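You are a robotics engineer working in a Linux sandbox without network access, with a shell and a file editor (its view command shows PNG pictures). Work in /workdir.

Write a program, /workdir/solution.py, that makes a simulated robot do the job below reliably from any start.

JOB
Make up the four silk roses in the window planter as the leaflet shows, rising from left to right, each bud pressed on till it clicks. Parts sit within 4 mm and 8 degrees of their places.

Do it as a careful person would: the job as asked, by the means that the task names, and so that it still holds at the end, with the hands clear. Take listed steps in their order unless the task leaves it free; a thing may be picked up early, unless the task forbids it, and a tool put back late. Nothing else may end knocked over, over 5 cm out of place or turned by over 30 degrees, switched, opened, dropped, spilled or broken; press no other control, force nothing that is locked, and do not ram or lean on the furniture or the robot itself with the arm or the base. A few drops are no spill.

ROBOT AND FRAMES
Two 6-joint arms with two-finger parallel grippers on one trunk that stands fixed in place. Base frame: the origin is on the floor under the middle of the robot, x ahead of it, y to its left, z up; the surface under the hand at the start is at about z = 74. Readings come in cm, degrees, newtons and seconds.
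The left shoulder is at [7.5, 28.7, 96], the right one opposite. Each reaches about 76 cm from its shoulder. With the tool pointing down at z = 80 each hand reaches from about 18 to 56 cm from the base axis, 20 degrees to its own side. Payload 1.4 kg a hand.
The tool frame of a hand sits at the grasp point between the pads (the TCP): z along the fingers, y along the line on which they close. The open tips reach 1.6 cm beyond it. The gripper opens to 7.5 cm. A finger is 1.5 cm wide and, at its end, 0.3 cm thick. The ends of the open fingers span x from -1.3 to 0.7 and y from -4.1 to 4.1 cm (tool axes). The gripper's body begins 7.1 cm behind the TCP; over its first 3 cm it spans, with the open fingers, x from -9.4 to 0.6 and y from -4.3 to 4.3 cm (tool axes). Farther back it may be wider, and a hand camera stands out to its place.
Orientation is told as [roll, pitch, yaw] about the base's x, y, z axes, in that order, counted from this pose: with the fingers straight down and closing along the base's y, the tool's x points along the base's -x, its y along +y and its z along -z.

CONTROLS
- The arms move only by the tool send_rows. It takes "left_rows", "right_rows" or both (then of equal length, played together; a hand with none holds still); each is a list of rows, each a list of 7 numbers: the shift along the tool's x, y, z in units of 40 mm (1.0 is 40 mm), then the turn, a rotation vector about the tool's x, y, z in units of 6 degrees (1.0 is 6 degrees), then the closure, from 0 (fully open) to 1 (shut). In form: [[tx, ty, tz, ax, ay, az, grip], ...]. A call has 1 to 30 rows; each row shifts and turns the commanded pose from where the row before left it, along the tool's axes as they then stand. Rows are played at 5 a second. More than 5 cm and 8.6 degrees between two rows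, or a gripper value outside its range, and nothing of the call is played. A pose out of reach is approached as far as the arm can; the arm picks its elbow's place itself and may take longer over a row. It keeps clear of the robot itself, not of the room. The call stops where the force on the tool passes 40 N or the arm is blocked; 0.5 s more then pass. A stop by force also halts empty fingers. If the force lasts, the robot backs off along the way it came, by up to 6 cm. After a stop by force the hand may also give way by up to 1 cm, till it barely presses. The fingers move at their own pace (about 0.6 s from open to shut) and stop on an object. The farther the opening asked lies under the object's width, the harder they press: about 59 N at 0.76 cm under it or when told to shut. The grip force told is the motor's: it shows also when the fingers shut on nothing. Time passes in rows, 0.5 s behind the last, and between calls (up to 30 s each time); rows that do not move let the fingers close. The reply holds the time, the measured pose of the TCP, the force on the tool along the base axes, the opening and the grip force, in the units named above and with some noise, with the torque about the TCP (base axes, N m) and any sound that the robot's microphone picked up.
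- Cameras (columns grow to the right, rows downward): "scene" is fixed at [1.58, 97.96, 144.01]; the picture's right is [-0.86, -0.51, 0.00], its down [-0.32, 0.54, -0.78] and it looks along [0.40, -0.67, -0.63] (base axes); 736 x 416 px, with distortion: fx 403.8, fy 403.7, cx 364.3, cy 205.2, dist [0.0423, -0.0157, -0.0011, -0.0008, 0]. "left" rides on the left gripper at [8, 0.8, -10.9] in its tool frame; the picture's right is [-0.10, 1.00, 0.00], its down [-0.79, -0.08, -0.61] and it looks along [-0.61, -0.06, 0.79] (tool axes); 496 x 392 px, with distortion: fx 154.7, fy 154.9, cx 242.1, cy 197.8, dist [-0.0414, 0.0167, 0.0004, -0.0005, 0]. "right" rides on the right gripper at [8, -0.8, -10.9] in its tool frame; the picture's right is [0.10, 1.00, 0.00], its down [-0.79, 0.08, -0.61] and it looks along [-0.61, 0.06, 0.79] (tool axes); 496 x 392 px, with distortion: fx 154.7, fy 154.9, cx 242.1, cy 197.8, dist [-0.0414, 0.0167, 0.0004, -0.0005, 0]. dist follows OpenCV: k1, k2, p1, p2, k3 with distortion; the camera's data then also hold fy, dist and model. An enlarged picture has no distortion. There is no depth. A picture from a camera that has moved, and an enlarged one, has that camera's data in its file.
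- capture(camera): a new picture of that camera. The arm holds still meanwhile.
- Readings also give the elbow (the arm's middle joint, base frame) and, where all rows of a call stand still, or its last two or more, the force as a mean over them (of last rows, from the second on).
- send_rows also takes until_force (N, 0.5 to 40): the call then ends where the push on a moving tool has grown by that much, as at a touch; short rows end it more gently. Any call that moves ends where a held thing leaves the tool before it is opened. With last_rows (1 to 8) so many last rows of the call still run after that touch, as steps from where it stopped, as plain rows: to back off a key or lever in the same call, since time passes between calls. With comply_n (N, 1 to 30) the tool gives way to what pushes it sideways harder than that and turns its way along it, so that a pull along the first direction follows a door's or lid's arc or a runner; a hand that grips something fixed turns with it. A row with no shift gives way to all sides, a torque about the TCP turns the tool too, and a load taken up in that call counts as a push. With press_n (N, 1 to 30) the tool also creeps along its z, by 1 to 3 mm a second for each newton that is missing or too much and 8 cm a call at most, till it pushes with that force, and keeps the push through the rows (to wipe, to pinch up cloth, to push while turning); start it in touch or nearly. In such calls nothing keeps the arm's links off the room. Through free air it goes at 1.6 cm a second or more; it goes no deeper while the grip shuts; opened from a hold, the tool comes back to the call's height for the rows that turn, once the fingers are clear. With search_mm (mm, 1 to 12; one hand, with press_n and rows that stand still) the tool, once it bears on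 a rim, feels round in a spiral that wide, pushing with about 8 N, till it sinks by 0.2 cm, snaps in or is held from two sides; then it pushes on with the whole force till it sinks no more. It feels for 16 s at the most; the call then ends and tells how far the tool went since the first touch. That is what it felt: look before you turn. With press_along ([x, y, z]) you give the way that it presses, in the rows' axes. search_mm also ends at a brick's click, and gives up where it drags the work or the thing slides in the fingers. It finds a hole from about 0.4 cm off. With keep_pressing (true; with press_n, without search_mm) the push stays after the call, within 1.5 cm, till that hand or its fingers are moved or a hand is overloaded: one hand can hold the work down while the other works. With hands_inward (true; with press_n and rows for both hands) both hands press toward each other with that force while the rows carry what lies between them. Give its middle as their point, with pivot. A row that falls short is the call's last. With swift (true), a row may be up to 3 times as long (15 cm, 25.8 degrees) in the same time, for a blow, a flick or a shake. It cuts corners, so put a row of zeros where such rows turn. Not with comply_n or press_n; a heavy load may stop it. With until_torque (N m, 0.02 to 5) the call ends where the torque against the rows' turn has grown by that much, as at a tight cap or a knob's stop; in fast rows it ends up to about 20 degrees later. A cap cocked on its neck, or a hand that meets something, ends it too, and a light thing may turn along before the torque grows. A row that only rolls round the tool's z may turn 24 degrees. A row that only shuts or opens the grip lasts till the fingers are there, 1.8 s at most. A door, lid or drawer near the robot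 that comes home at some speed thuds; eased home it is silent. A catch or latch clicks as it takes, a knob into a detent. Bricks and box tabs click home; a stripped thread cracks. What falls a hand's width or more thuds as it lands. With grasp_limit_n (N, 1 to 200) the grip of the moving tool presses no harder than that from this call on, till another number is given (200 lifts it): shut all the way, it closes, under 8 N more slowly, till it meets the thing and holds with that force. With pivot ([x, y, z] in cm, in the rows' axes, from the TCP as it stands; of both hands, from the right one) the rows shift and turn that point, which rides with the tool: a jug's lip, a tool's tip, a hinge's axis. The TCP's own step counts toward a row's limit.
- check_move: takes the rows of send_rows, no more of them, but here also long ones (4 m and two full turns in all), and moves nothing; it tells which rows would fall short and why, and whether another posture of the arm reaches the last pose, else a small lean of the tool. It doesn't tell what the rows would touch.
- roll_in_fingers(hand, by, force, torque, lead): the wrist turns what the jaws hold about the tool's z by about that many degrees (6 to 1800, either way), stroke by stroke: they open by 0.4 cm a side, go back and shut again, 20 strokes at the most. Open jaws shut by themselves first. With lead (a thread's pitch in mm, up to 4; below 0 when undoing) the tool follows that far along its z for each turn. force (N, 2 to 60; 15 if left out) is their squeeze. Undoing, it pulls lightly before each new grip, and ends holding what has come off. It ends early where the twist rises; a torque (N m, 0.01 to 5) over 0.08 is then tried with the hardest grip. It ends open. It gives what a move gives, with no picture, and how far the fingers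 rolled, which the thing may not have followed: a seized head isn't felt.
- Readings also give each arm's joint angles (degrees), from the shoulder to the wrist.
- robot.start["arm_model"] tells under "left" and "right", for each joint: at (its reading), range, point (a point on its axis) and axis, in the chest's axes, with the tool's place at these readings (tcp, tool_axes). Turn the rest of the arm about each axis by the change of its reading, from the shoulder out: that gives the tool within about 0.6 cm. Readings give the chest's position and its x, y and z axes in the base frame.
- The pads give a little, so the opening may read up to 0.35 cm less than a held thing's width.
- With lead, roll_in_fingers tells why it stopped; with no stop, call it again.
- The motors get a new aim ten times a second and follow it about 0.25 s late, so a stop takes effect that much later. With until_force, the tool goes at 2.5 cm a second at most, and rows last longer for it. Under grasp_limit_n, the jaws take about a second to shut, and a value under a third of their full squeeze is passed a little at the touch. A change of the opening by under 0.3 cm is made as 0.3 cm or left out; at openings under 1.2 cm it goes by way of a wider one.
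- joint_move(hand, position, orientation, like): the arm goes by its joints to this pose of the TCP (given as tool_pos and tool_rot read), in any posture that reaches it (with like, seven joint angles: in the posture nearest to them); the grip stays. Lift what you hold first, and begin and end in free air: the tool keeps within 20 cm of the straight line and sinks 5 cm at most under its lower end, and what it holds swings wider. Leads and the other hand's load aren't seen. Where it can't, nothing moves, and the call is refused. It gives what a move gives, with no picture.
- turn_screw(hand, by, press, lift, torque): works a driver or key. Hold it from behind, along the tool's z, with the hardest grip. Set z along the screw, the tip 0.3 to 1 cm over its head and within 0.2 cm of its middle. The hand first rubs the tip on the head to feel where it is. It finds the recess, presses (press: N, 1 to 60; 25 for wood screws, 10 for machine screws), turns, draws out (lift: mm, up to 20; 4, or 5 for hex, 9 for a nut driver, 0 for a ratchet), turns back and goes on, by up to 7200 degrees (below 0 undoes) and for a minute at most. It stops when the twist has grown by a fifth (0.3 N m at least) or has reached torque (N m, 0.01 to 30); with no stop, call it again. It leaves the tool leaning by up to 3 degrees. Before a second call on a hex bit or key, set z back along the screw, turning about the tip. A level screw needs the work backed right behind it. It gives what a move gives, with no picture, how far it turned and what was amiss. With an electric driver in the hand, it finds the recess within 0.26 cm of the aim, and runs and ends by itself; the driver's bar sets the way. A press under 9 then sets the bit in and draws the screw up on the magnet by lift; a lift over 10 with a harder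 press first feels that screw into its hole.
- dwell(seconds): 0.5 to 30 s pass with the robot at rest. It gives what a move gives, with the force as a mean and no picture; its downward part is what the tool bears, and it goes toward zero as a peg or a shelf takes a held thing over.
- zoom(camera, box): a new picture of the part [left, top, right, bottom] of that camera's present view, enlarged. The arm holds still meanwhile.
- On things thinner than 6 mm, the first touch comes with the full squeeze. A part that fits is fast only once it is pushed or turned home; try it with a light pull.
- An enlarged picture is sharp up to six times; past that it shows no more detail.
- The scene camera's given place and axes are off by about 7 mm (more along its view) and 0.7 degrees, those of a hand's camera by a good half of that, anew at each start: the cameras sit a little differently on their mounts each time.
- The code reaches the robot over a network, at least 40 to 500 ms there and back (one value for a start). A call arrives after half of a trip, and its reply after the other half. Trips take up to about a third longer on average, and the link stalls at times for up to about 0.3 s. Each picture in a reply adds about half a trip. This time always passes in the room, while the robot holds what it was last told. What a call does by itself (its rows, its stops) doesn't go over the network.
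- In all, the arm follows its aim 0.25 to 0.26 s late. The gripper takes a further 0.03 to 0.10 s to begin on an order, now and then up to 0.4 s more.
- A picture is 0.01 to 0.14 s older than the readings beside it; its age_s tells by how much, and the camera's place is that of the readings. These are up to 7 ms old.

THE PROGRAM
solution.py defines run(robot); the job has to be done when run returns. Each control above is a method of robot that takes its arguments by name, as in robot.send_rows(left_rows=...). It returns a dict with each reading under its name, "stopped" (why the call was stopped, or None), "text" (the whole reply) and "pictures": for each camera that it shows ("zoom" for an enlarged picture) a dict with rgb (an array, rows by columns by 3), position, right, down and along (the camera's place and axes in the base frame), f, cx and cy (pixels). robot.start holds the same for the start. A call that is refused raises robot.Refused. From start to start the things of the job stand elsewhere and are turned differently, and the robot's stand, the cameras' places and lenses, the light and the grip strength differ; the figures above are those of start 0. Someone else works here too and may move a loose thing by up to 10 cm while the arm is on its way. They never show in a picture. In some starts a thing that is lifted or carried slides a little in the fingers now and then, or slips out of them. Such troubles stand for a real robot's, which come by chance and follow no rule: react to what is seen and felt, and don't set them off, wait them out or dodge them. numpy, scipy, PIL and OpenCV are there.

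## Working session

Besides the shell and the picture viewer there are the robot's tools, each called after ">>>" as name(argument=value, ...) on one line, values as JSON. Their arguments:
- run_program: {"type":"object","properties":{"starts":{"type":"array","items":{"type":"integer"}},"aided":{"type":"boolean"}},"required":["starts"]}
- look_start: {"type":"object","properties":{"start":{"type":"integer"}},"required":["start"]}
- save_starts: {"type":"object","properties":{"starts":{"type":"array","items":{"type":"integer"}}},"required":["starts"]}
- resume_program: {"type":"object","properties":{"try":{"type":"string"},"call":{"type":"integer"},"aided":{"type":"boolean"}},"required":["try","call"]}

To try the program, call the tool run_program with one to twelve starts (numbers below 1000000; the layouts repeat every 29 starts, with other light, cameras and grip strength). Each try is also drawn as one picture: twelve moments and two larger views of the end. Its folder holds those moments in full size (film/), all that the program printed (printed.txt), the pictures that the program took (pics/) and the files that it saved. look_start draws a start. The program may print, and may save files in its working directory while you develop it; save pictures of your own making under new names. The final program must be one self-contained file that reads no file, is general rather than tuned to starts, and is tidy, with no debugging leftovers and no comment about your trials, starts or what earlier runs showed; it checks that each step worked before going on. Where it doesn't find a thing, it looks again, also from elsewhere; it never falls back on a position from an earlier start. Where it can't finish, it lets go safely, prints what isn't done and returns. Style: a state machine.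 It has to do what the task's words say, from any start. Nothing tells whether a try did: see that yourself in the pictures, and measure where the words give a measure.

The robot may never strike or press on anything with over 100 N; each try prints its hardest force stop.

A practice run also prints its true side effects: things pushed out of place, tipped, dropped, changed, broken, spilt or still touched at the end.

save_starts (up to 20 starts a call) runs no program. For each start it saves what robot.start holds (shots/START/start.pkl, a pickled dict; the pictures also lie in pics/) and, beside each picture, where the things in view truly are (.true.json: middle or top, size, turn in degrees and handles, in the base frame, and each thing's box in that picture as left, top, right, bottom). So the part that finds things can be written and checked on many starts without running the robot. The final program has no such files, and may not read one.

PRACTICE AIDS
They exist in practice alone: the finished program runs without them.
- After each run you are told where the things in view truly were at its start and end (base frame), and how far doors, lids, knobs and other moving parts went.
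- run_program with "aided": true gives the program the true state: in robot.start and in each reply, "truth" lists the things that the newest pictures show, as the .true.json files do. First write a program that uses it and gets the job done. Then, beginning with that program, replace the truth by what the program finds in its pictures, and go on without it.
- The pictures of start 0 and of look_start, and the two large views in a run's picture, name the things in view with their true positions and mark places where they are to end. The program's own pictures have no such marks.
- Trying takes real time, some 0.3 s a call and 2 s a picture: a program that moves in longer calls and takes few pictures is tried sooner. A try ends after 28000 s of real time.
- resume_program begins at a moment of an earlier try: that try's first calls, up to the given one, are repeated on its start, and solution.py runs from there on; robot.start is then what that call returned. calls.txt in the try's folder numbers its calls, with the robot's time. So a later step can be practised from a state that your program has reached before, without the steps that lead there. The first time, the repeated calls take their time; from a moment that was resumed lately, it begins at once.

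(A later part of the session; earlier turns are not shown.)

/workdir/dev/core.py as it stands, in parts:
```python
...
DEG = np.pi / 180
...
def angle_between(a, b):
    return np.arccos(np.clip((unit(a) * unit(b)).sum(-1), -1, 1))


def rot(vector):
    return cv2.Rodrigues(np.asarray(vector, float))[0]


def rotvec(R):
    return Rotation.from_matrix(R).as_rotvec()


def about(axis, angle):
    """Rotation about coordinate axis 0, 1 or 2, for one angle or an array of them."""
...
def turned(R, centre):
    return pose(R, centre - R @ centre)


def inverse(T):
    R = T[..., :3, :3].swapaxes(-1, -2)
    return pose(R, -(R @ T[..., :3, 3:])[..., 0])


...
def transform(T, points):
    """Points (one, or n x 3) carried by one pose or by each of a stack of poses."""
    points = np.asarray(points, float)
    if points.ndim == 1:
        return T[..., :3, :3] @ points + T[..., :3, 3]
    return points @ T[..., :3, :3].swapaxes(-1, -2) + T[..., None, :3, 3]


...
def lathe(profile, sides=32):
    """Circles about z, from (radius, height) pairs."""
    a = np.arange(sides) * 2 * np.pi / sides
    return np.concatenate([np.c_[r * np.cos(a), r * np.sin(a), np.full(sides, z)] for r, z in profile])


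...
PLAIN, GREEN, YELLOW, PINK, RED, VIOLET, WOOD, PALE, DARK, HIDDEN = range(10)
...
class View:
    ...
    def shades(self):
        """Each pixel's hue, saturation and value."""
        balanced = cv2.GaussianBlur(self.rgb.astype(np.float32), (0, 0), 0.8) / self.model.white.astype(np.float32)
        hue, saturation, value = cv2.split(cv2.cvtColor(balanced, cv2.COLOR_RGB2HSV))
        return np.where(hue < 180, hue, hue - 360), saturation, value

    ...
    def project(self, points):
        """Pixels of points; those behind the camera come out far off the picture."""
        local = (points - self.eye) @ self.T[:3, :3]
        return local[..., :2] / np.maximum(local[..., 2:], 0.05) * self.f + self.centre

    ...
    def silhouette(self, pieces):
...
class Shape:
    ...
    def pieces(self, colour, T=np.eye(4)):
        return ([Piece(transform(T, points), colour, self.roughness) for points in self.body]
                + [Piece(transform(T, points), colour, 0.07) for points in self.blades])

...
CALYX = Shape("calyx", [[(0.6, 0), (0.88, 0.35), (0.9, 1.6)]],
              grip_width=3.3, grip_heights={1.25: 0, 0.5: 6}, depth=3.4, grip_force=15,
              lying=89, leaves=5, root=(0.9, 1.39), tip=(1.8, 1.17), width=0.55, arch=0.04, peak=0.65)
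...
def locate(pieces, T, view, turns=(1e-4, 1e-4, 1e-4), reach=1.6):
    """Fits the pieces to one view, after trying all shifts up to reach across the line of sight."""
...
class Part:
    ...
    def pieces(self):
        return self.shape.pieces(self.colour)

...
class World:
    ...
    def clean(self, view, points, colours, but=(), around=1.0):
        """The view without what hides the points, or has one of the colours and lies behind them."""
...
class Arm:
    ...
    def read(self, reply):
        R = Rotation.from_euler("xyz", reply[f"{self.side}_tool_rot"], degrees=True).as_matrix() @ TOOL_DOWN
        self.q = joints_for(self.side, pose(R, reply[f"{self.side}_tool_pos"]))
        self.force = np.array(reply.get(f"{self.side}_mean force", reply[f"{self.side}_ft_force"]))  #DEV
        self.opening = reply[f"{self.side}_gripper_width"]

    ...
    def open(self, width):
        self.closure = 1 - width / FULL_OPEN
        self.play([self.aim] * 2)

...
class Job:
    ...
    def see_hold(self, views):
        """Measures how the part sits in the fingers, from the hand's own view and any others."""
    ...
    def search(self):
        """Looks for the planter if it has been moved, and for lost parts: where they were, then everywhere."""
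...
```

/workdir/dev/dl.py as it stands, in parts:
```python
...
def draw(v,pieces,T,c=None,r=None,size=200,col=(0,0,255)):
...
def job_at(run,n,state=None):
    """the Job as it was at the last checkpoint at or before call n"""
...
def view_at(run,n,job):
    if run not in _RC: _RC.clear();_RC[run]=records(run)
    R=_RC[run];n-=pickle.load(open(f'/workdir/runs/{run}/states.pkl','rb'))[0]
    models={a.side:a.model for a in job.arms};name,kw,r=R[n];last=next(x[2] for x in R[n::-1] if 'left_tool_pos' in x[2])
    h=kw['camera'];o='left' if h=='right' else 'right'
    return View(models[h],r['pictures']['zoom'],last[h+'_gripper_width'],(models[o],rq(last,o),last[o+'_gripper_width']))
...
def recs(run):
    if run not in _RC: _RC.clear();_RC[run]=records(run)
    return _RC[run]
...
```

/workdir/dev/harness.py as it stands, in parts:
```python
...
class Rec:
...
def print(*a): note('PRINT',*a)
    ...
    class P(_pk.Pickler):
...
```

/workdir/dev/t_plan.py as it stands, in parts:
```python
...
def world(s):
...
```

```bash
cd /workdir; python fm.py 030_start150 4 341 342 345 346 350 351 354 356 357 358 361 363 364 365 315 337; grep -n "CALYX" src/25_shapes.py; sed -n '/^CALYX/,/^RING/p' src/25_shapes.py
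```

```text
92:CALYX = Shape("calyx", [[(0.6, 0), (0.88, 0.35), (0.9, 1.6)]],
CALYX = Shape("calyx", [[(0.6, 0), (0.88, 0.35), (0.9, 1.6)]],
              grip_width=3.3, grip_heights={1.25: 0, 0.5: 6}, depth=3.4, grip_force=15,
              lying=89, leaves=5, root=(0.9, 1.39), tip=(1.8, 1.17), width=0.55, arch=0.04, peak=0.65)
RING = Shape("petal ring", [[(0.95, 0), (2.03, 0.6), (2.56, 1.1), (2.8, 2.15), (2.57, 2.39)]],
```

View /workdir/pics/m.png

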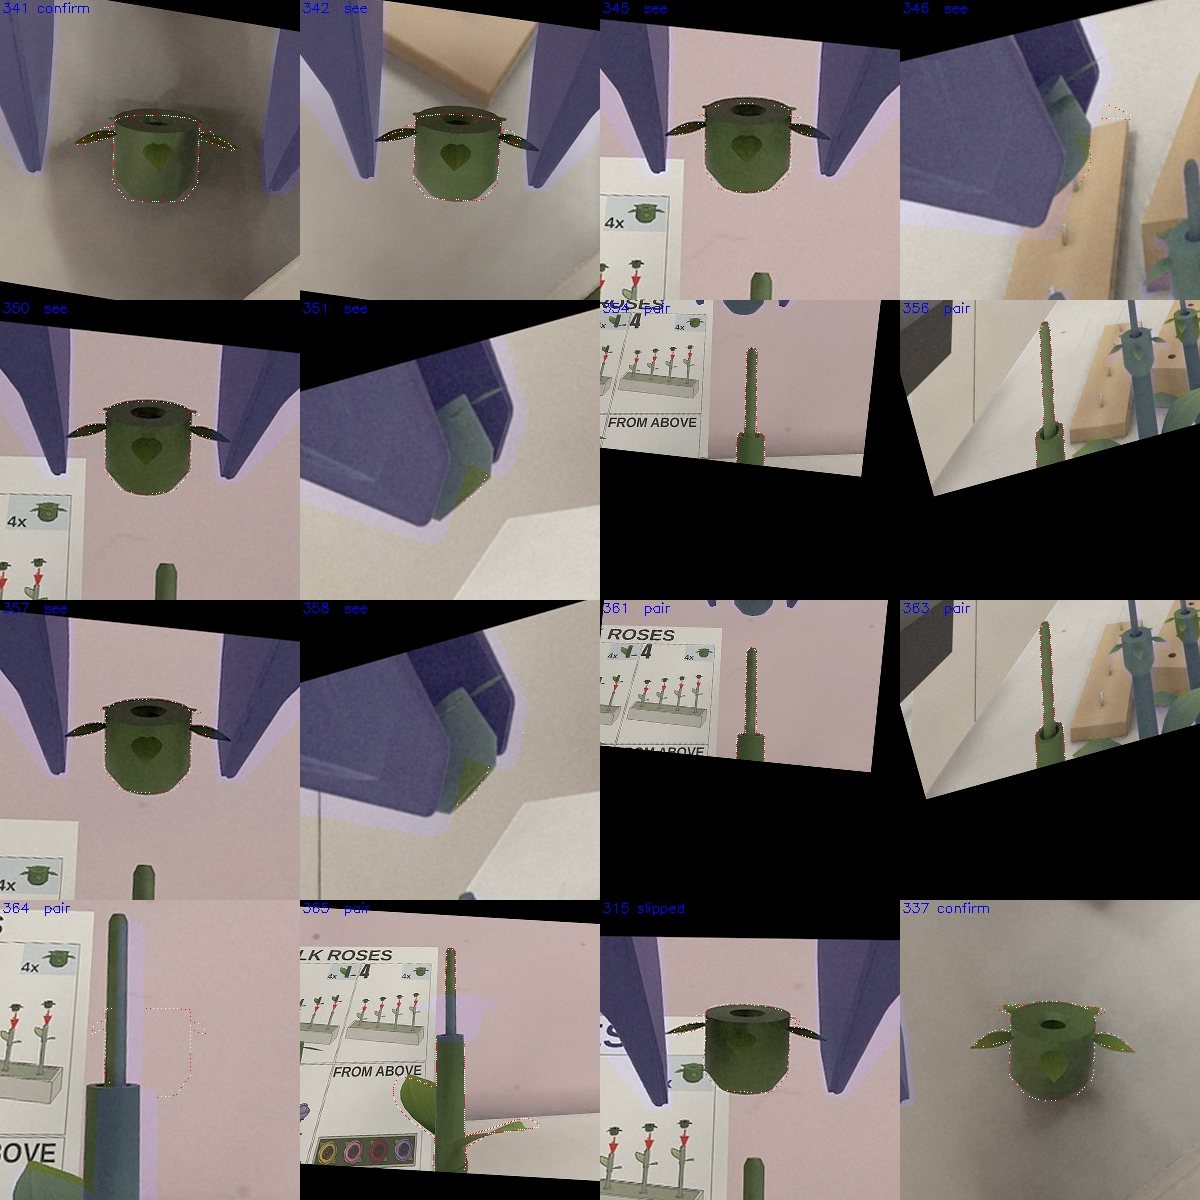

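```bash
cd /workdir; cat > dev/st_thin.py <<'E'
import glob,sys,re,numpy as np
np.set_printoptions(precision=2,suppress=True)
rows=[]
for b in sys.argv[1:]:
  for f in sorted(glob.glob(f'/workdir/runs/{b}_*/log.txt')):
    L=open(f).read().split('\n');P=[]
    for i,l in enumerate(L):
        if l.startswith('choose'): nm=l.split('[')[0].split()[-1]
        if l.startswith(' pair'): P.append(l)
        if l.startswith('gripped'): g=float(l.split()[1])
        if l.startswith('== THREAD'):
            j=i+1;T=[]
            while not L[j].startswith(('==','END')): T.append(L[j]);j+=1
            K=[]
            while j<len(L) and not L[j].startswith(('== CHOOSE','== CARRY','== SEARCH','END')): K.append(L[j]);j+=1
            fl=[float(re.search(r'<\S+ ([\d.]+)/',p).group(1)) for p in P[-2:]]
            s=np.array(P[-2].split('sight [')[1][:-1].split(),float);dip=np.degrees(np.arctan2(-s[2],np.hypot(*s[:2])))
            tr=[k for k,x in enumerate(T) if 'tremble' in x];c=[x for x in T if 'PRINT' in x]
            rows.append((nm,f[14:-8],l.split()[3],fl[0],fl[1],g,round(dip),tr[:1],c[0][14:60] if c else '', sum("doesn't show on its seat" in x for x in K)))
C=[r for r in rows if r[0]=='calyx']
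for lo,hi in((0,1.2),(1.2,1.8),(1.8,2.5),(2.5,3.5),(3.5,5),(5,20)):
    S=[r for r in C if lo<=r[4]<hi];print(lo,hi,len(S),'tremble',sum(bool(r[7]) for r in S),'caught',sum(bool(r[8]) for r in S))
for lo,hi in((0,25),(25,40),(40,55),(55,70),(70,91)):
    S=[r for r in C if lo<=r[6]<hi];print('dip',lo,hi,len(S),'tremble',sum(bool(r[7]) for r in S),'caught',sum(bool(r[8]) for r in S))
for r in C:
    if r[8] or r[9] or r[7]==[1]: print(r[1:])
for k in('stem','sprig','calyx','ring','bud'):
    S=[r for r in rows if r[0]==k];print(k,len(S),'tremble',sum(bool(r[7]) for r in S),'caught',sum(bool(r[8]) for r in S),'unseen4',[r[1:3] for r in S if r[9]>=4])
E
python dev/st_thin.py 020 022 024 027 029 030
```

```text
0 1.2 37 tremble 5 caught 3
1.2 1.8 76 tremble 7 caught 6
1.8 2.5 78 tremble 6 caught 3
2.5 3.5 43 tremble 3 caught 2
3.5 5 21 tremble 2 caught 2
5 20 3 tremble 0 caught 0
dip 0 25 3 tremble 2 caught 1
dip 25 40 28 tremble 14 caught 9
dip 40 55 161 tremble 2 caught 2
dip 55 70 46 tremble 1 caught 1
dip 70 91 20 tremble 4 caught 3
('022_start32', '379', 3.9, 1.2, 3.17, 72, [1], 'the calyx is caught 3.4 cm above its seat', 0)
('024_start62', '493', 5.9, 3.7, 3.15, 35, [1], 'the calyx is caught 3.4 cm above its seat', 0)
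('024_start82', '496', 9.3, 1.9, 3.07, 50, [], '', 1)
('024_start97', '477', 6.8, 1.1, 3.16, 34, [3], 'the calyx is caught 2.2 cm above its seat', 0)
('024_start97', '507', 6.9, 1.5, 3.16, 32, [3], 'the calyx is caught 2.4 cm above its seat', 0)
('027_start117', '428', 9.2, 0.9, 3.15, 48, [3], 'the calyx is caught 2.3 cm above its seat', 0)
('027_start118', '485', 6.5, 1.9, 3.08, 32, [2], 'the calyx is caught 2.5 cm above its seat', 0)
('027_start126', '496', 7.0, 2.2, 3.09, 32, [3], 'the calyx is caught 2.3 cm above its seat', 0)
('027_start127', '438', 2.7, 1.2, 3.15, 74, [1], '', 0)
('029_start129', '463', 4.3, 1.7, 3.19, 78, [2], 'the calyx is caught 2.4 cm above its seat', 0)
('029_start129', '597', 9.4, 2.0, 3.14, 49, [], '', 4)
('029_start133', '410', 3.8, 1.0, 3.2, 79, [3], 'the calyx is caught 2.3 cm above its seat', 0)
('029_start134', '432', 6.5, 2.4, 3.13, 31, [1], 'the calyx is caught 3.5 cm above its seat', 0)
('029_start134', '502', 9.4, 4.3, 3.09, 58, [1], 'the calyx is caught 3.4 cm above its seat', 0)
('029_start136', '550', 6.3, 0.8, 3.3, 33, [1], '', 0)
('030_start146', '548', 5.7, 3.2, 3.04, 32, [3], 'the calyx is caught 2.2 cm above its seat', 0)
('030_start148', '454', 10.0, 1.6, 3.17, 49, [1], 'the calyx is caught 3.3 cm above its seat', 0)
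('030_start149', '483', 7.5, 1.5, 3.16, 32, [3], 'the calyx is caught 2.2 cm above its seat', 0)
('030_start150', '514', 5.9, 1.7, 3.3, 29, [2], 'the calyx is caught 2.7 cm above its seat', 0)
('030_start150', '549', 8.0, 2.8, 3.3, 20, [1], 'the calyx is caught 2.7 cm above its seat', 0)
('030_start150', '607', 6.3, 0.9, 3.32, 17, [1], '', 4)
stem 242 tremble 45 caught 2 unseen4 []
sprig 249 tremble 7 caught 4 unseen4 []
calyx 258 tremble 23 caught 16 unseen4 [('029_start129', '597'), ('030_start150', '607')]
ring 237 tremble 5 caught 1 unseen4 []
bud 268 tremble 33 caught 32 unseen4 []
```

```bash
cd /workdir; cat > dev/st_thin2.py <<'E'
import glob,sys,re,numpy as np
np.set_printoptions(precision=2,suppress=True,linewidth=200)
def vecs(l): return [np.array(x.split(),float) for x in re.findall(r'\[([^\]]*)\]',l)]
rows=[]
for b in sys.argv[1:]:
  for f in sorted(glob.glob(f'/workdir/runs/{b}_*/log.txt')):
    L=open(f).read().split('\n');P=[]
    for i,l in enumerate(L):
        if l.startswith('choose'): nm=l.split('[')[0].split()[-1];tilt=float(l.split('tilt')[1].split()[0]);z=vecs(l)[0][2];H=[];side=l.split()[-2]
        if l.startswith(' pair'): P.append(l)
        if l.startswith('hold'): H.append(vecs(l)[0]);at=vecs(l)[1]
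        if l.startswith('== THREAD') and nm=='calyx':
            j=i+1;T=[]
            while not L[j].startswith(('==','END')): T.append(L[j]);j+=1
            s=vecs(P[-2])[2];dip=np.degrees(np.arctan2(-s[2],np.hypot(*s[:2])))
            tr=[k for k,x in enumerate(T) if 'tremble' in x];c=[x for x in T if 'PRINT' in x]
            rows.append((f[14:-8],l.split()[3],side,round(dip),round(tilt),z,np.sum(H,0),at,vecs(P[-1])[0],tr[:1],c[0][34:38] if c else ''))
for r in sorted(rows,key=lambda r:r[3]):
    if r[3]<40: print(*r)
for lo,hi in((0,40),(40,55),(55,70),(70,91)):
    S=np.array([r[6] for r in rows if lo<=r[3]<hi and r[4]<5]);print(lo,hi,len(S),np.median(S,0),np.percentile(abs(S),90,axis=0))
E
python dev/st_thin2.py 020 022 024 027 029 030
```

```text
022_start71 492 right 12 92 76.38 [-1.11 -0.25 -1.21] [-0.06  0.11  1.33] [ 0.    0.05 -0.19] [] 
030_start150 607 left 17 105 75.29 [-2.22 10.58  2.95] [-0.26  0.    0.84] [-0.15 -0.    0.2 ] [1] 
030_start150 549 left 20 66 75.22 [-36.86   6.4  -12.97] [-0.95 -0.13  1.2 ] [-0.   -0.08 -0.05] [1] 2.7 
030_start150 514 left 29 66 75.22 [-1.65  2.91  3.86] [-0.94 -0.12  1.03] [ 0.01 -0.01 -0.06] [2] 2.7 
022_start65 378 left 30 42 75.03 [-3.96  2.82  5.26] [-0.35 -0.17  0.6 ] [-0.32  0.05  0.06] [] 
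024_start88 460 left 30 52 74.92 [2.99 8.95 7.34] [-0.15  0.15  1.53] [-0.29  0.21  0.2 ] [3] 
027_start118 504 left 31 0 74.86 [-1.29  9.07 -1.39] [-0.09  0.19  1.5 ] [-0.69 -0.13  0.23] [3] 
027_start121 436 left 31 65 75.24 [ 2.03 -3.29 -1.32] [-0.88  0.05  0.96] [-0.19  0.18 -0.06] [] 
029_start134 432 left 31 0 74.73 [0.34 6.21 3.85] [-0.66 -0.21  1.52] [-0.49 -0.01  0.32] [1] 3.5 
030_start149 500 right 31 0 74.84 [0.39 5.72 1.67] [-0.27 -0.23  0.99] [-0.13 -0.14  0.18] [3] 
024_start97 507 left 32 0 74.84 [-3.42  8.07 -2.  ] [-0.42  0.13  1.02] [-0.09  0.28 -0.04] [3] 2.4 
027_start118 485 left 32 0 74.86 [-1.42  9.33 -0.77] [-0.06  0.23  1.48] [-0.53 -0.09  0.28] [2] 2.5 
027_start123 411 left 32 42 74.9 [ 0.54 -0.77 -0.69] [-0.29 -0.22  0.55] [-0.14  0.1   0.02] [] 
027_start126 496 left 32 0 74.75 [-0.86  7.37 -1.27] [-0.23  0.19  1.57] [-0.38  0.12  0.31] [3] 2.3 
027_start126 514 left 32 0 74.75 [-3.3   7.1  -4.73] [-0.23  0.36  1.57] [-0.43  0.26  0.17] [] 
029_start134 449 left 32 0 74.73 [1.2  3.02 3.13] [-0.71 -0.2   1.53] [-0.5   0.01  0.26] [] 
030_start146 548 left 32 51 75.0 [ 0.07  5.43 -3.35] [0.07 0.31 1.36] [-0.04 -0.    0.19] [3] 2.2 
030_start149 483 right 32 0 74.84 [-1.33  6.49  0.03] [-0.27 -0.22  0.94] [ 0.11 -0.03  0.15] [3] 2.2 
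029_start136 550 right 33 52 74.86 [ 0.96 -2.65 -0.43] [-0.48 -0.08  0.87] [-0.16 -0.13  0.15] [1] 
024_start62 511 right 34 0 74.84 [-16.33   0.69 -14.34] [-0.25  0.26  1.35] [-0.07 -0.22  0.05] [] 
024_start97 477 left 34 0 74.84 [-1.49  6.88 -2.19] [-0.31  0.21  0.99] [-0.32  0.06  0.25] [3] 2.2 
030_start147 490 left 34 0 74.78 [ 0.01  0.26 -0.24] [-0.06 -0.17  1.37] [-0.34  0.24  0.17] [] 
024_start62 493 right 35 0 74.84 [-3.52  0.99 -3.76] [-0.25  0.22  1.25] [ 0.05 -0.   -0.03] [1] 3.4 
029_start138 520 right 35 0 74.88 [-6.82 -0.5  -6.34] [-0.23  0.05  0.91] [-0.14 -0.06  0.09] [] 
024_start93 460 right 36 0 74.73 [-8.73  0.38 -7.16] [-0.14  0.24  1.1 ] [-0.02 -0.03  0.13] [] 
024_start97 564 left 36 52 74.99 [-0.22  0.65  0.46] [-0.78 -0.08  0.85] [-0.05  0.07  0.26] [] 
027_start120 529 right 36 0 74.86 [-1.99  0.22 -2.14] [-0.25  0.16  1.27] [ 0.33 -0.17  0.2 ] [] 
030_start146 572 left 36 51 75.0 [-1.29  4.13 -1.73] [0.1  0.35 1.43] [-0.35  0.23  0.09] [3] 
027_start122 427 right 37 0 74.82 [ 0.07 -1.34 -0.22] [-0.3   0.18  0.96] [-0.02 -0.06  0.08] [] 
022_start31 579 left 39 0 74.79 [-0.06 -1.03  0.93] [-0.1  -0.1   1.23] [-0.3   0.16  0.11] [] 
027_start117 475 left 39 49 74.88 [-0.01  0.55 -0.47] [-0.55  0.08  1.62] [0.02 0.05 0.12] [] 
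0 40 18 [-1.38  4.37 -1.33] [7.39 8.37 6.59]
40 55 156 [-0.18 -0.37 -0.04] [1.44 2.52 2.  ]
55 70 46 [-0.19  0.18 -0.1 ] [1.68 2.17 1.86]
70 91 20 [ 0.65 -0.3   0.  ] [2.73 2.4  4.76]
```

```bash
cd /workdir/dev; cat > t_top.py <<'E'
from dl import *
import core
core.note=lambda *a:None
ims=[]
cases=[('027_start118',485),('027_start126',496),('029_start134',432),('030_start149',483),('024_start97',477),('030_start150',607)]
for run,n in cases:
    job=job_at(run,n,'AIM');n0=[int(l.split()[3]) for l in open(f'/workdir/runs/{run}/log.txt') if l.startswith('== AIM') and int(l.split()[3])<n][-1]
    v=view_at(run,n0+1,job);a=job.arm;c=transform(a.held,CALYX.middle)
    im=draw(v,CALYX.pieces(GREEN),a.held,c,2.2,200)
    w=copy.copy(v);w.rgb=np.where((v.labels==GREEN)[...,None],np.uint8([0,200,0]),v.rgb)
    top=transform(a.held,[0.6*about(2,k)[:,0]+1.6*Z for k in range(6)]);h,s,val=v.shades();px=np.rint(v.project(top)).astype(int)
    print(run,[x[px[:,1],px[:,0]] for x in (h,s,val)])
    v2=view_at(run,n0+2,job)
    ims.append(np.vstack([im,draw(w,CALYX.pieces(GREEN),a.held,c,2.2,200),draw(v2,CALYX.pieces(GREEN),a.held,c,2.2,200)]))
cv2.imwrite('/workdir/pics/m.png',np.hstack(ims))
E
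python t_top.py; sed -n 1,90p ../src/25_shapes.py; sed -n 100,217p ../src/25_shapes.py
```

```text
027_start118 [array([47.82, 54.36, 47.67, 47.43, 44.92, 48.52], dtype=float32), array([0.21, 0.22, 0.22, 0.2 , 0.17, 0.21], dtype=float32), array([34.24, 36.67, 37.98, 42.84, 44.44, 34.76], dtype=float32)]
027_start126 [array([53.06, 74.92, 57.15, 63.3 , 55.55, 47.98], dtype=float32), array([0.18, 0.18, 0.19, 0.2 , 0.18, 0.17], dtype=float32), array([28.55, 37.1 , 39.67, 37.05, 38.26, 37.33], dtype=float32)]
029_start134 [array([67.58, 75.43, 73.01, 67.67, 72.77, 73.66], dtype=float32), array([0.15, 0.22, 0.12, 0.12, 0.19, 0.19], dtype=float32), array([40.71, 28.1 , 49.12, 44.23, 32.35, 40.29], dtype=float32)]
030_start149 [array([81.91, 84.08, 53.91, 77.93, 86.42, 85.42], dtype=float32), array([0.46, 0.15, 0.14, 0.22, 0.3 , 0.45], dtype=float32), array([27.66, 47.46, 45.02, 40.88, 43.77, 40.35], dtype=float32)]
024_start97 [array([34.99, 61.03, 26.37, 22.91, -1.67, -3.8 ], dtype=float32), array([0.18, 0.48, 0.18, 0.21, 0.1 , 0.11], dtype=float32), array([ 47.59,  15.06,  50.22,  69.03, 129.36, 138.44], dtype=float32)]
030_start150 [array([62.04, 72.45, 95.25, 74.9 , 79.33, 76.81], dtype=float32), array([0.28, 0.26, 0.69, 0.23, 0.22, 0.26], dtype=float32), array([27.45, 29.18,  7.21, 29.18, 27.41, 30.36], dtype=float32)]
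# ---------------------------------------------------------------------------------------------
# The kit's parts. Each has its origin at the middle of its foot and z along its hole.
# ---------------------------------------------------------------------------------------------

@dataclass
class Piece:
    """A convex piece of a thing, its colour, and how far its true outline may be from this one."""
    points: np.ndarray
    colour: int
    roughness: float


def above(pieces, height):
    """What shows of an upright thing's pieces above a height."""
    return [Piece(np.maximum(piece.points, [-np.inf, -np.inf, height]), piece.colour, piece.roughness)
            for piece in pieces if piece.points[:, 2].max() > height + 0.1]


def leaf(heading, root, tip, width, arch, peak):
    """A blade from root to tip (each radius and height), as two convex halves."""
    s = np.linspace(0, 1, 11)[:, None]
    root, tip = np.array([root[0], 0, root[1]]), np.array([tip[0], 0, tip[1]])
    face = np.cross(unit(tip - root), Y)
    rib = root + s * (tip - root) + arch * 4 * s * (1 - s) * face
    half = (width / 2 * np.sin(np.pi * s ** peak) + 0.02) * Y
    blade = np.stack([rib - half, rib - 0.04 * face, rib + half], 1) @ about(2, heading).T
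    return [blade[:6].reshape(-1, 3), blade[5:].reshape(-1, 3)]


class Shape:
    """A turned body (convex profiles of radius and height) with any leaves set evenly round it."""

    def __init__(self, name, profiles, grip_width, grip_heights, depth, gap=1.5, grip_force=25, roughness=0.035,
                 lying=90, leaves=0, **blade):
        self.name, self.roughness, self.leaves = name, roughness, leaves
        self.grip_width, self.grip_force = grip_width, grip_force
        self.grip_heights = grip_heights                            # where it may be gripped, each with its cost
        self.open_width = grip_width + 1.6
        self.depth = depth               # how far its foot goes past the stem's tip or the socket's rim
        self.hover = depth + gap         # how high over its seat it is lined up
        self.lying = about(1, lying * DEG)                          # its attitude when laid on its side
        self.body = [lathe(profile) for profile in profiles]
        self.blades = [half for k in range(leaves) for half in leaf(2 * np.pi * (k / leaves + 0.25), **blade)]
        self.radii, self.heights = np.concatenate(profiles).T
        self.height = self.heights.max()
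        self.middle = self.height / 2 * Z
        rings = [(self.radius_at(z), z) for z in np.linspace(0, self.height, int(self.height / 0.35) + 1)]
        self.core = np.concatenate([lathe([(r, z)], int(r * 14) + 3) for r, z in rings])
        self.skin = np.concatenate([self.core, *self.blades])
        self.extent = norm(self.skin - self.middle).max()
        ribs = [half[7::9] for half in self.blades]
        self.marrow = np.concatenate([thinned(self.core * 0.95 + 0.05 * self.middle, 24), *ribs, *ribs])
        around = self.core + 0.7 * unit(self.core - np.clip(self.core, 0.8 * Z, (self.height - 0.8) * Z))
        self.halo = thinned(around[cKDTree(self.skin).query(around)[0] > 0.5], 24)

    def radius_at(self, z):
        return np.interp(z, self.heights, self.radii)

    def pieces(self, colour, T=np.eye(4)):
        return ([Piece(transform(T, points), colour, self.roughness) for points in self.body]
                + [Piece(transform(T, points), colour, 0.07) for points in self.blades])

    def slips(self):
        """Moves about or along its own axis that it may have made in the fingers, and that would show."""
        if self.leaves:
            return spun(np.radians([0, 24, -24]))
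        return pose(np.eye(3), np.outer([0, -1, -2, 1], self.height / 12 * Z))

    def attitudes(self):
        """Rotations that cover every way in which it can lie."""
        step = np.pi / np.ceil(np.pi / min(1.3 / self.extent, 18 * DEG))
        spins = np.arange(0, 2 * np.pi / self.leaves, step) if self.leaves else [0]
        angles = [(heading, tilt, spin) for tilt in np.arange(0, np.pi + 0.01, step) for spin in spins
                  for heading in np.linspace(0, 2 * np.pi, int(2 * np.pi * abs(np.sin(tilt)) / step) + 2)[:-1]]
        return Rotation.from_euler("ZYZ", angles).as_matrix()


SPIKE = 7.2                              # a stem's thin end, from its collar to its tip


def stem_shape(name, length):
    collar = length - SPIKE
    return Shape(name, [[(0.25, 0), (0.395, 0.2), (0.395, collar - 0.6)],
                        [(0.395, collar - 0.6), (0.59, collar - 0.2), (0.59, collar)],
                        [(0.215, collar), (0.215, length - 0.2), (0.15, length - 0.06), (0.03, length)]],
                 grip_width=0.43, grip_heights={length - 3.0: 0, length - 5.0: 0.7}, depth=3.6)


STEMS = [stem_shape(f"{name} stem", 13.2 + 2 * i) for i, name in enumerate(("short", "middle", "tall", "tallest"))]
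SPRIG = Shape("leaf sprig", [[(0.54, 0), (0.54, 4.0)]], grip_width=1.08, grip_heights={3.1: 0, 2.4: 0.7}, depth=7.4,
COLOUR_NAMES = {GREEN: "", YELLOW: "yellow ", PINK: "pink ", RED: "red ", VIOLET: "violet "}

PLANTER_HALF = np.array([16.0, 4.0])
SOCKETS = np.array([[x, 0.0, 5.0] for x in (-12, -4, 4, 12)])       # from left to right
SOCKET_RIMS = [Piece(lathe([(0.9, -0.14), (0.9, 0)]) + socket, YELLOW, 0.04) for socket in SOCKETS]
MOSS = corners([-16.5, -4.5, 4.0], [16.5, 4.5, 5.3])
LEAF_HEADING = 50 * DEG                                             # a sprig's turn against the planter
RACK_HALF = np.array([9.0, 3.0])
RACK_HOLES = np.array([[x, 0.0, 0.8] for x in (-6.75, -2.25, 2.25, 6.75)])
TRAY_HALVES = np.array([(13.2, 2.6), (12.3, 2.6), (10.9, 3.05)])
PLANTER_HEIGHT, RACK_HEIGHT, TRAY_HEIGHT = 5.0, 3.5, 1.2


# ---------------------------------------------------------------------------------------------
# Fitting a thing's outline to pictures
# ---------------------------------------------------------------------------------------------

def outline(view, pieces, T):
    """Points on the visible outline of the pieces at T, their outward normals in the picture, and their piece."""
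    placed = [transform(T, piece.points) for piece in pieces]
    points, normals, owners = [np.zeros((0, 3))], [np.zeros((0, 2))], [np.zeros(0, int)]
    for index, piece in enumerate(placed):
        pixels = view.project(piece)
        if view.depth(piece).min() < 2 or (pixels.max(0) < 0).any() or (pixels.min(0) > view.size).any():
            continue
        hull = cv2.convexHull(pixels.astype(np.float32), returnPoints=False).ravel()
        if min(cv2.minAreaRect(pixels[hull].astype(np.float32))[1]) < 3 and pieces[index].roughness > 0.05:
            continue                     # a blade hardly shows edge on
        following = np.r_[hull[1:], hull[0]]
        edges = pixels[following] - pixels[hull]
        ends = np.cumsum(norm(edges))
        along = np.arange(1.0, ends[-1], 3.0)
        edge = np.searchsorted(ends, along)
        back = ((ends[edge] - along) / norm(edges)[edge])[:, None]
        points.append(piece[hull[edge]] * back + piece[following[edge]] * (1 - back))
        normals.append(edges[edge, ::-1] * [1, -1])
        owners.append(np.full(len(edge), index))
    points, normals, owners = map(np.concatenate, (points, normals, owners))
    pixels, normals = view.project(points), unit(normals)
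    beyond = pixels + 2.5 * normals
    seen = view.contains(pixels, 4) & (view.lookup(view.silhouette(placed), beyond, 0) == 0)
    for spots in (beyond, pixels - 2.5 * normals):
        seen &= view.lookup(view.labels, spots, HIDDEN) != HIDDEN
    return points[seen], normals[seen], owners[seen]


def edge_offsets(view, pixels, normals, colours, reach):
    """How far out along each normal its colour ends (pixels), and whether it does so within reach."""
    steps = np.arange(-reach - 4, reach + 5)
    labels = view.lookup(view.labels, pixels[:, None] + normals[:, None] * steps[:, None], HIDDEN)
    own = labels == colours[:, None]
    inside, outside = np.cumsum(own, 1), np.cumsum(~own & (labels != HIDDEN), 1)
    places = steps[3:-3] + 0.5
    clarity = np.minimum(inside[:, 3:-3] - inside[:, :-6], outside[:, 6:] - outside[:, 3:-3])
    best = (clarity - 1.5 * abs(places) / (reach + 2)).argmax(1)
    fine = places[best, None] + np.arange(-4, 4.1, 0.5)
    spots = (pixels[:, None] + normals[:, None] * fine[..., None]).astype(np.float32)
    profile = cv2.remap(view.rgb, spots[..., 0], spots[..., 1], cv2.INTER_LINEAR, borderMode=cv2.BORDER_REPLICATE)
    change = ndimage.gaussian_filter1d(profile.astype(float), 1.2, axis=1, order=1, mode="nearest")
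    slope = (change * unit(change[:, 5:13].sum(1, keepdims=True))).sum(-1)
    weight = np.maximum(slope - 0.6 * slope.max(1, keepdims=True), 0) + 1e-9
    return (fine * weight).sum(1) / weight.sum(1), clarity[np.arange(len(best)), best] >= 2


@dataclass
class Fit:
    T: np.ndarray
    found: np.ndarray                    # for each view, the length of outline that lies on an edge
    sought: np.ndarray                   # for each view, the length of outline in sight
    doubt: float                         # how far off its place may still be

    @property
    def agreement(self):
        return self.found.sum() / (self.sought.sum() + 0.5)

    @property
    def merit(self):
        return self.found.sum() * self.agreement ** 3


def fit_outline(pieces, T, views, spread, slack=0.6, steps=7, blur=0.03):
    """Moves pose T till the pieces' outline lies on edges in the views, sought up to slack away.

    spread tells how far T may be off: three turns about its own axes, then three shifts along the base's.
    blur tells how well the views agree with each other.
    """
    pivot = np.concatenate([piece.points for piece in pieces]).mean(0)
    colours, roughness = np.array([(piece.colour, piece.roughness) for piece in pieces]).T
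    start, prior = T, np.diag(np.asarray(spread, float) ** -2)
    for step in range(steps):
        search = max(slack * 0.7 ** step, 0.1)
        centre, R = transform(T, pivot), T[:3, :3]
        H = prior.copy()
        g = -prior @ np.r_[rotvec(start[:3, :3].T @ R), centre - transform(start, pivot)]
        lengths = np.zeros((2, len(views)))
        for k, view in enumerate(views):
            points, normals, owners = outline(view, pieces, T)
            if len(points) < 5:
                continue
            pixels = view.project(points)
            outward = np.c_[normals, -(normals * (pixels - view.centre)).sum(1) / view.f] @ view.T[:3, :3].T
            pixel, outward = view.depth(points) / view.f / norm(outward), unit(outward)
            noise = np.sqrt(roughness[owners] ** 2 + (0.5 * pixel) ** 2 + blur ** 2)
            reach = int(max(search, 2 * noise.max()) / np.median(pixel)) + 1
            offsets, found = edge_offsets(view, pixels, normals, colours[owners], reach)
            gaps = offsets * pixel
            weight = found / noise ** 2 / (1 + (gaps / np.maximum(2 * noise, search / 2)) ** 2) ** 2
            weight *= min(1.0, 20 / len(points))
            J = np.c_[np.cross(points - centre, outward) @ R, outward]
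            H += J.T @ (J * weight[:, None])
            g += J.T @ (weight * gaps)
            lengths[:, k] = 3 * (pixel * found / (1 + (gaps / noise / 2) ** 4)).sum(), 3 * pixel.sum()
        move = np.linalg.solve(H, g)
        R = R @ rot(move[:3])
        T = pose(R, centre + move[3:] - R @ pivot)
    return Fit(T, *lengths, np.sqrt(np.linalg.eigvalsh(np.linalg.inv(H)[3:, 3:])[-1]))
```

View /workdir/pics/m.png

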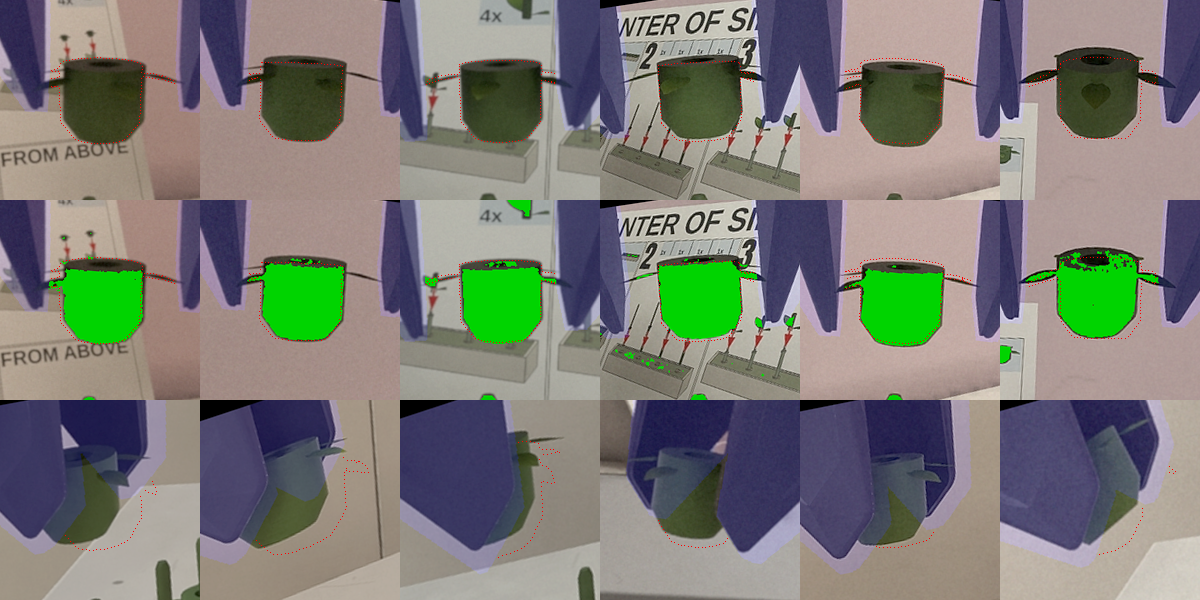

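```bash
cd /workdir/dev; cat > t_top2.py <<'E'
from dl import *
import core
core.note=lambda *a:None
def sheen(self,piece,k):
    view,inside=copy.copy(self),self.silhouette([piece])>0
    if (green:=inside&(self.labels==GREEN)).any() and k:
        value=self.shades()[2]
        view.labels=np.where(inside&(value<k*np.median(value[green]))&(self.labels!=HIDDEN),GREEN,self.labels)
    return view
TOP=lathe([(1.2,0.5),(1.2,2.2)])
for run in sys.argv[1:]:
    L=open(f'/workdir/runs/{run}/log.txt').read().split('\n');R=recs(run)
    for i,l in enumerate(L):
        if l.startswith('choose'): nm=l.split('[')[0].split()[-1];tilt=float(l.split('tilt')[1].split()[0]);first=True
        if l.startswith('== CARRY') and first: c=int(l.split()[3]);h0=[x for x in L[:i] if x.startswith('hold')][-1]
        if l.startswith('== AIM') and nm=='calyx' and first:
            first=False;n=int(l.split()[3]);out=[]
            d=np.array(h0.split('[')[1].split(']')[0].split(),float)*DEG
            for k in (0,1.0,1.2):
                j=job_at(run,c,'CARRY');a=j.arm;m=transform(a.hold,CALYX.middle);a.hold=turned(rot(-d),m)@a.hold;H=a.hold.copy();res=[]
                try:
                    j.see_hold([sheen(view_at(run,c,j),transform(a.held,TOP),k)]);h=a.hold;res.append(rotvec((h@inverse(H))[:3,:3])[1]/DEG)
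                    j=job_at(run,n,'AIM');a=j.arm;a.hold=h;V=[view_at(run,n+1,j),view_at(run,n+2,j)];V[0]=sheen(V[0],transform(a.held,TOP),k)
                    j.see_hold(V);res.append(rotvec((a.hold@inverse(H))[:3,:3])[1]/DEG)
                    res.append(locate(CALYX.pieces(GREEN,a.hold),a.tool,j.world.clean(V[0],transform(a.held,CALYX.marrow),[GREEN])).agreement)
                except Trouble: pass
                out.append(np.array(res))
            dip=90-angle_between(view_at(run,n+1,j).eye-transform(a.held,1.6*Z),Z)/DEG
            print(run,n,f'tilt {tilt:.0f} dip {dip:.0f}',*out,flush=True)
E
(python t_top2.py 027_start{117,118,120,121,122,123,126,127} 024_start{62,88,93,97} > /tmp/a.txt &  python t_top2.py 029_start{129,133,134,136,138} 030_start{143,146,147,148,149,150} > /tmp/b.txt; wait); cat /tmp/a.txt /tmp/b.txt | sort -k6,6n | cut -c10- | awk 'NR<=34 || NR%3==0'
```

```text
150 586 tilt 105 dip -10 [-0.4] [7.31] [7.39]
123 407 tilt 42 dip -1 [-0.34 -0.73  0.78] [-0.29 -1.54  0.81] [-0.3  -0.66  0.92]
150 509 tilt 66 dip -1 [-2.43  3.2   0.81] [7.25] [7.36]
121 432 tilt 65 dip -0 [-2.5  -3.15  0.81] [-2.49 -2.38  0.86] [-2.53 -2.54  0.81]
126 491 tilt 0 dip 1 [6.93 6.93 0.9 ] [1.25 0.12 0.7 ] [-0.23 -0.11  0.73]
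149 478 tilt 0 dip 2 [7.61 6.35 0.89] [2.06 0.03 0.86] [0.62 0.06 0.85]
136 545 tilt 52 dip 4 [-0.01 -2.71  0.69] [-0.8  -4.24  0.82] [-3.53 -3.75  0.84]
138 510 tilt 0 dip 5 [2.6  0.78 0.69] [ 1.01 -0.16  0.81] [-0.37 -0.37  0.81]
134 424 tilt 0 dip 6 [2.29 2.64 0.68] [2.31 0.1  0.71] [ 2.26 -0.01  0.79]
147 485 tilt 0 dip 6 [4.85 1.44 0.63] [ 3.22 -0.27  0.6 ] [-0.25 -0.52  0.73]
88 452 tilt 52 dip 7 [1.73 8.19 0.84] [-0.83 -0.98  0.68] [-0.93 -1.06  0.75]
97 561 tilt 52 dip 7 [-0.71  0.65  0.54] [-0.76 -0.26  0.65] [-0.96 -0.25  0.67]
122 424 tilt 0 dip 8 [-0.49 -1.33  0.73] [ 0.09 -1.26  0.76] [-0.05 -1.26  0.76]
62 478 tilt 0 dip 9 [-1.6   1.15  0.76] [1.53 1.34 0.81] [0.02 1.22 0.83]
93 456 tilt 0 dip 9 [0.15 0.51 0.76] [0.04 0.69 0.78] [0.03 0.74 0.78]
97 469 tilt 0 dip 9 [-0.35  6.38  0.82] [-0.38 -0.28  0.74] [-0.64 -0.46  0.77]
120 524 tilt 0 dip 9 [-0.91 -1.41  0.73] [-1.55  0.19  0.78] [-1.67  0.22  0.8 ]
123 477 tilt 53 dip 9 [ 0.36 -7.36  0.79] [-7.5  -8.81  0.9 ] [-7.59 -8.88  0.9 ]
146 542 tilt 51 dip 9 [-0.77  6.21  0.58] [-1.38 -0.69  0.73] [-1.42 -0.75  0.76]
118 478 tilt 0 dip 10 [-0.31  6.98  0.77] [-0.28 -0.57  0.67] [-0.25 -0.43  0.73]
149 394 tilt 56 dip 10 [ 0.07 11.15  0.86] [-0.01  0.42  0.75] [-0.    0.34  0.79]
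117 470 tilt 49 dip 14 [0.42 0.5  0.75] [0.42 0.51 0.82] [0.42 0.37 0.84]
97 414 tilt 0 dip 16 [1.   0.13 0.62] [ 1.   -0.13  0.9 ] [ 0.96 -0.07  0.91]
129 758 tilt 0 dip 16 [0.53] [-0.06] [-0.06]
93 353 tilt 0 dip 17 [-0.03  2.43  0.74] [-0.03  0.67  0.88] [-0.03  0.67  0.88]
126 393 tilt 0 dip 17 [-0.24] [-0.19] [-0.19]
127 491 tilt 0 dip 17 [ 1.71 -0.23  0.95] [ 2.15 -0.24  0.95] [ 3.57 -0.2   0.95]
129 392 tilt 0 dip 17 [0.67 0.54 0.85] [0.67 0.55 0.93] [0.78 0.56 0.92]
138 588 tilt 1 dip 17 [-0.11  1.79  0.62] [-0.11 -0.02  0.88] [-0.11 -0.03  0.89]
121 403 tilt 0 dip 18 [-0.11  0.01  0.68] [-0.32 -0.48  0.87] [-0.26 -0.46  0.91]
122 335 tilt 0 dip 18 [ 0.1  -0.34  0.94] [-0.02 -0.35  0.94] [-0.04 -0.36  0.94]
143 468 tilt 0 dip 18 [ 0.21 -0.39  0.84] [ 0.22 -0.74  0.91] [-0.46 -1.12  0.91]
146 487 tilt 0 dip 19 [-0.61 -0.35  0.85] [-0.69 -0.57  0.94] [-0.68 -0.55  0.93]
133 372 tilt 0 dip 20 [-0.08  0.17  0.95] [-0.04  0.17  0.95] [-0.04  0.18  0.94]
88 366 tilt 0 dip 25 [-0.21 -0.03  0.94] [-0.21 -0.03  0.94] [-0.11 -0.03  0.94]
117 423 tilt 0 dip 25 [0.48 0.24 0.93] [0.49 0.29 0.92] [0.5  0.26 0.92]
129 524 tilt 1 dip 25 [1.09] [1.19] [1.2]
117 393 tilt 0 dip 26 [-0.68  0.17  0.91] [-0.68  0.22  0.9 ] [-0.68  0.17  0.9 ]
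122 392 tilt 0 dip 26 [0.23 0.43 0.88] [0.23 0.41 0.88] [0.22 0.48 0.86]
136 401 tilt 0 dip 26 [-0.08] [-0.06] [-0.06]
147 446 tilt 0 dip 26 [-0.86] [-0.86] [-0.85]
150 468 tilt 0 dip 26 [-0.55] [-0.5] [-0.41]
120 494 tilt 0 dip 27 [-0.13 -0.53  0.94] [-0.08 -0.19  0.94] [-0.08 -0.19  0.94]
129 594 tilt 1 dip 27 [-1.06 -1.9   0.95] [-1.07 -1.87  0.95] [-1.06 -1.85  0.95]
143 517 tilt 0 dip 27 [-0.02] [-0.01] [0.01]
150 411 tilt 0 dip 27 [-0.95 -1.85  0.93] [-0.95 -1.86  0.92] [-0.96 -1.86  0.92]
138 421 tilt 0 dip 28 [-0.87 -1.16  0.94] [-0.86 -1.15  0.93] [-1.13 -1.16  0.91]
133 341 tilt 0 dip 29 [-0.22 -0.53  0.93] [-0.22 -0.52  0.93] [-0.23 -0.58  0.92]
134 492 tilt 1 dip 29 [ 0.01 -9.59  0.95] [ 0.01 -9.59  0.95] [ 0.03 -9.58  0.95]
118 422 tilt 0 dip 34 [0.4  0.77 0.94] [0.26 0.58 0.93] [0.29 0.63 0.94]
120 467 tilt 0 dip 35 [-0.69 -0.42  0.78] [-0.67 -0.49  0.77] [-0.67 -0.58  0.74]
143 430 tilt 0 dip 35 [-0.52 -0.98  0.95] [-0.52] [-0.51  0.26  0.95]
143 403 tilt 0 dip 36 [-0.23  0.47  0.95] [-0.14  0.44  0.95] [-0.05  0.68  0.95]
133 478 tilt 0 dip 59 [-1.71 -2.1   0.76] [-1.71 -2.02  0.76] [-1.29 -1.88  0.77]
127 434 tilt 0 dip 64 [-0.49 -0.18  0.6 ] [-0.06 -0.05  0.6 ] [0.08 0.01 0.6 ]
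148 373 tilt 0 dip 65 [ 0.09 -1.13  0.67] [ 0.28 -0.9   0.66] [ 0.28 -1.12  0.67]
```

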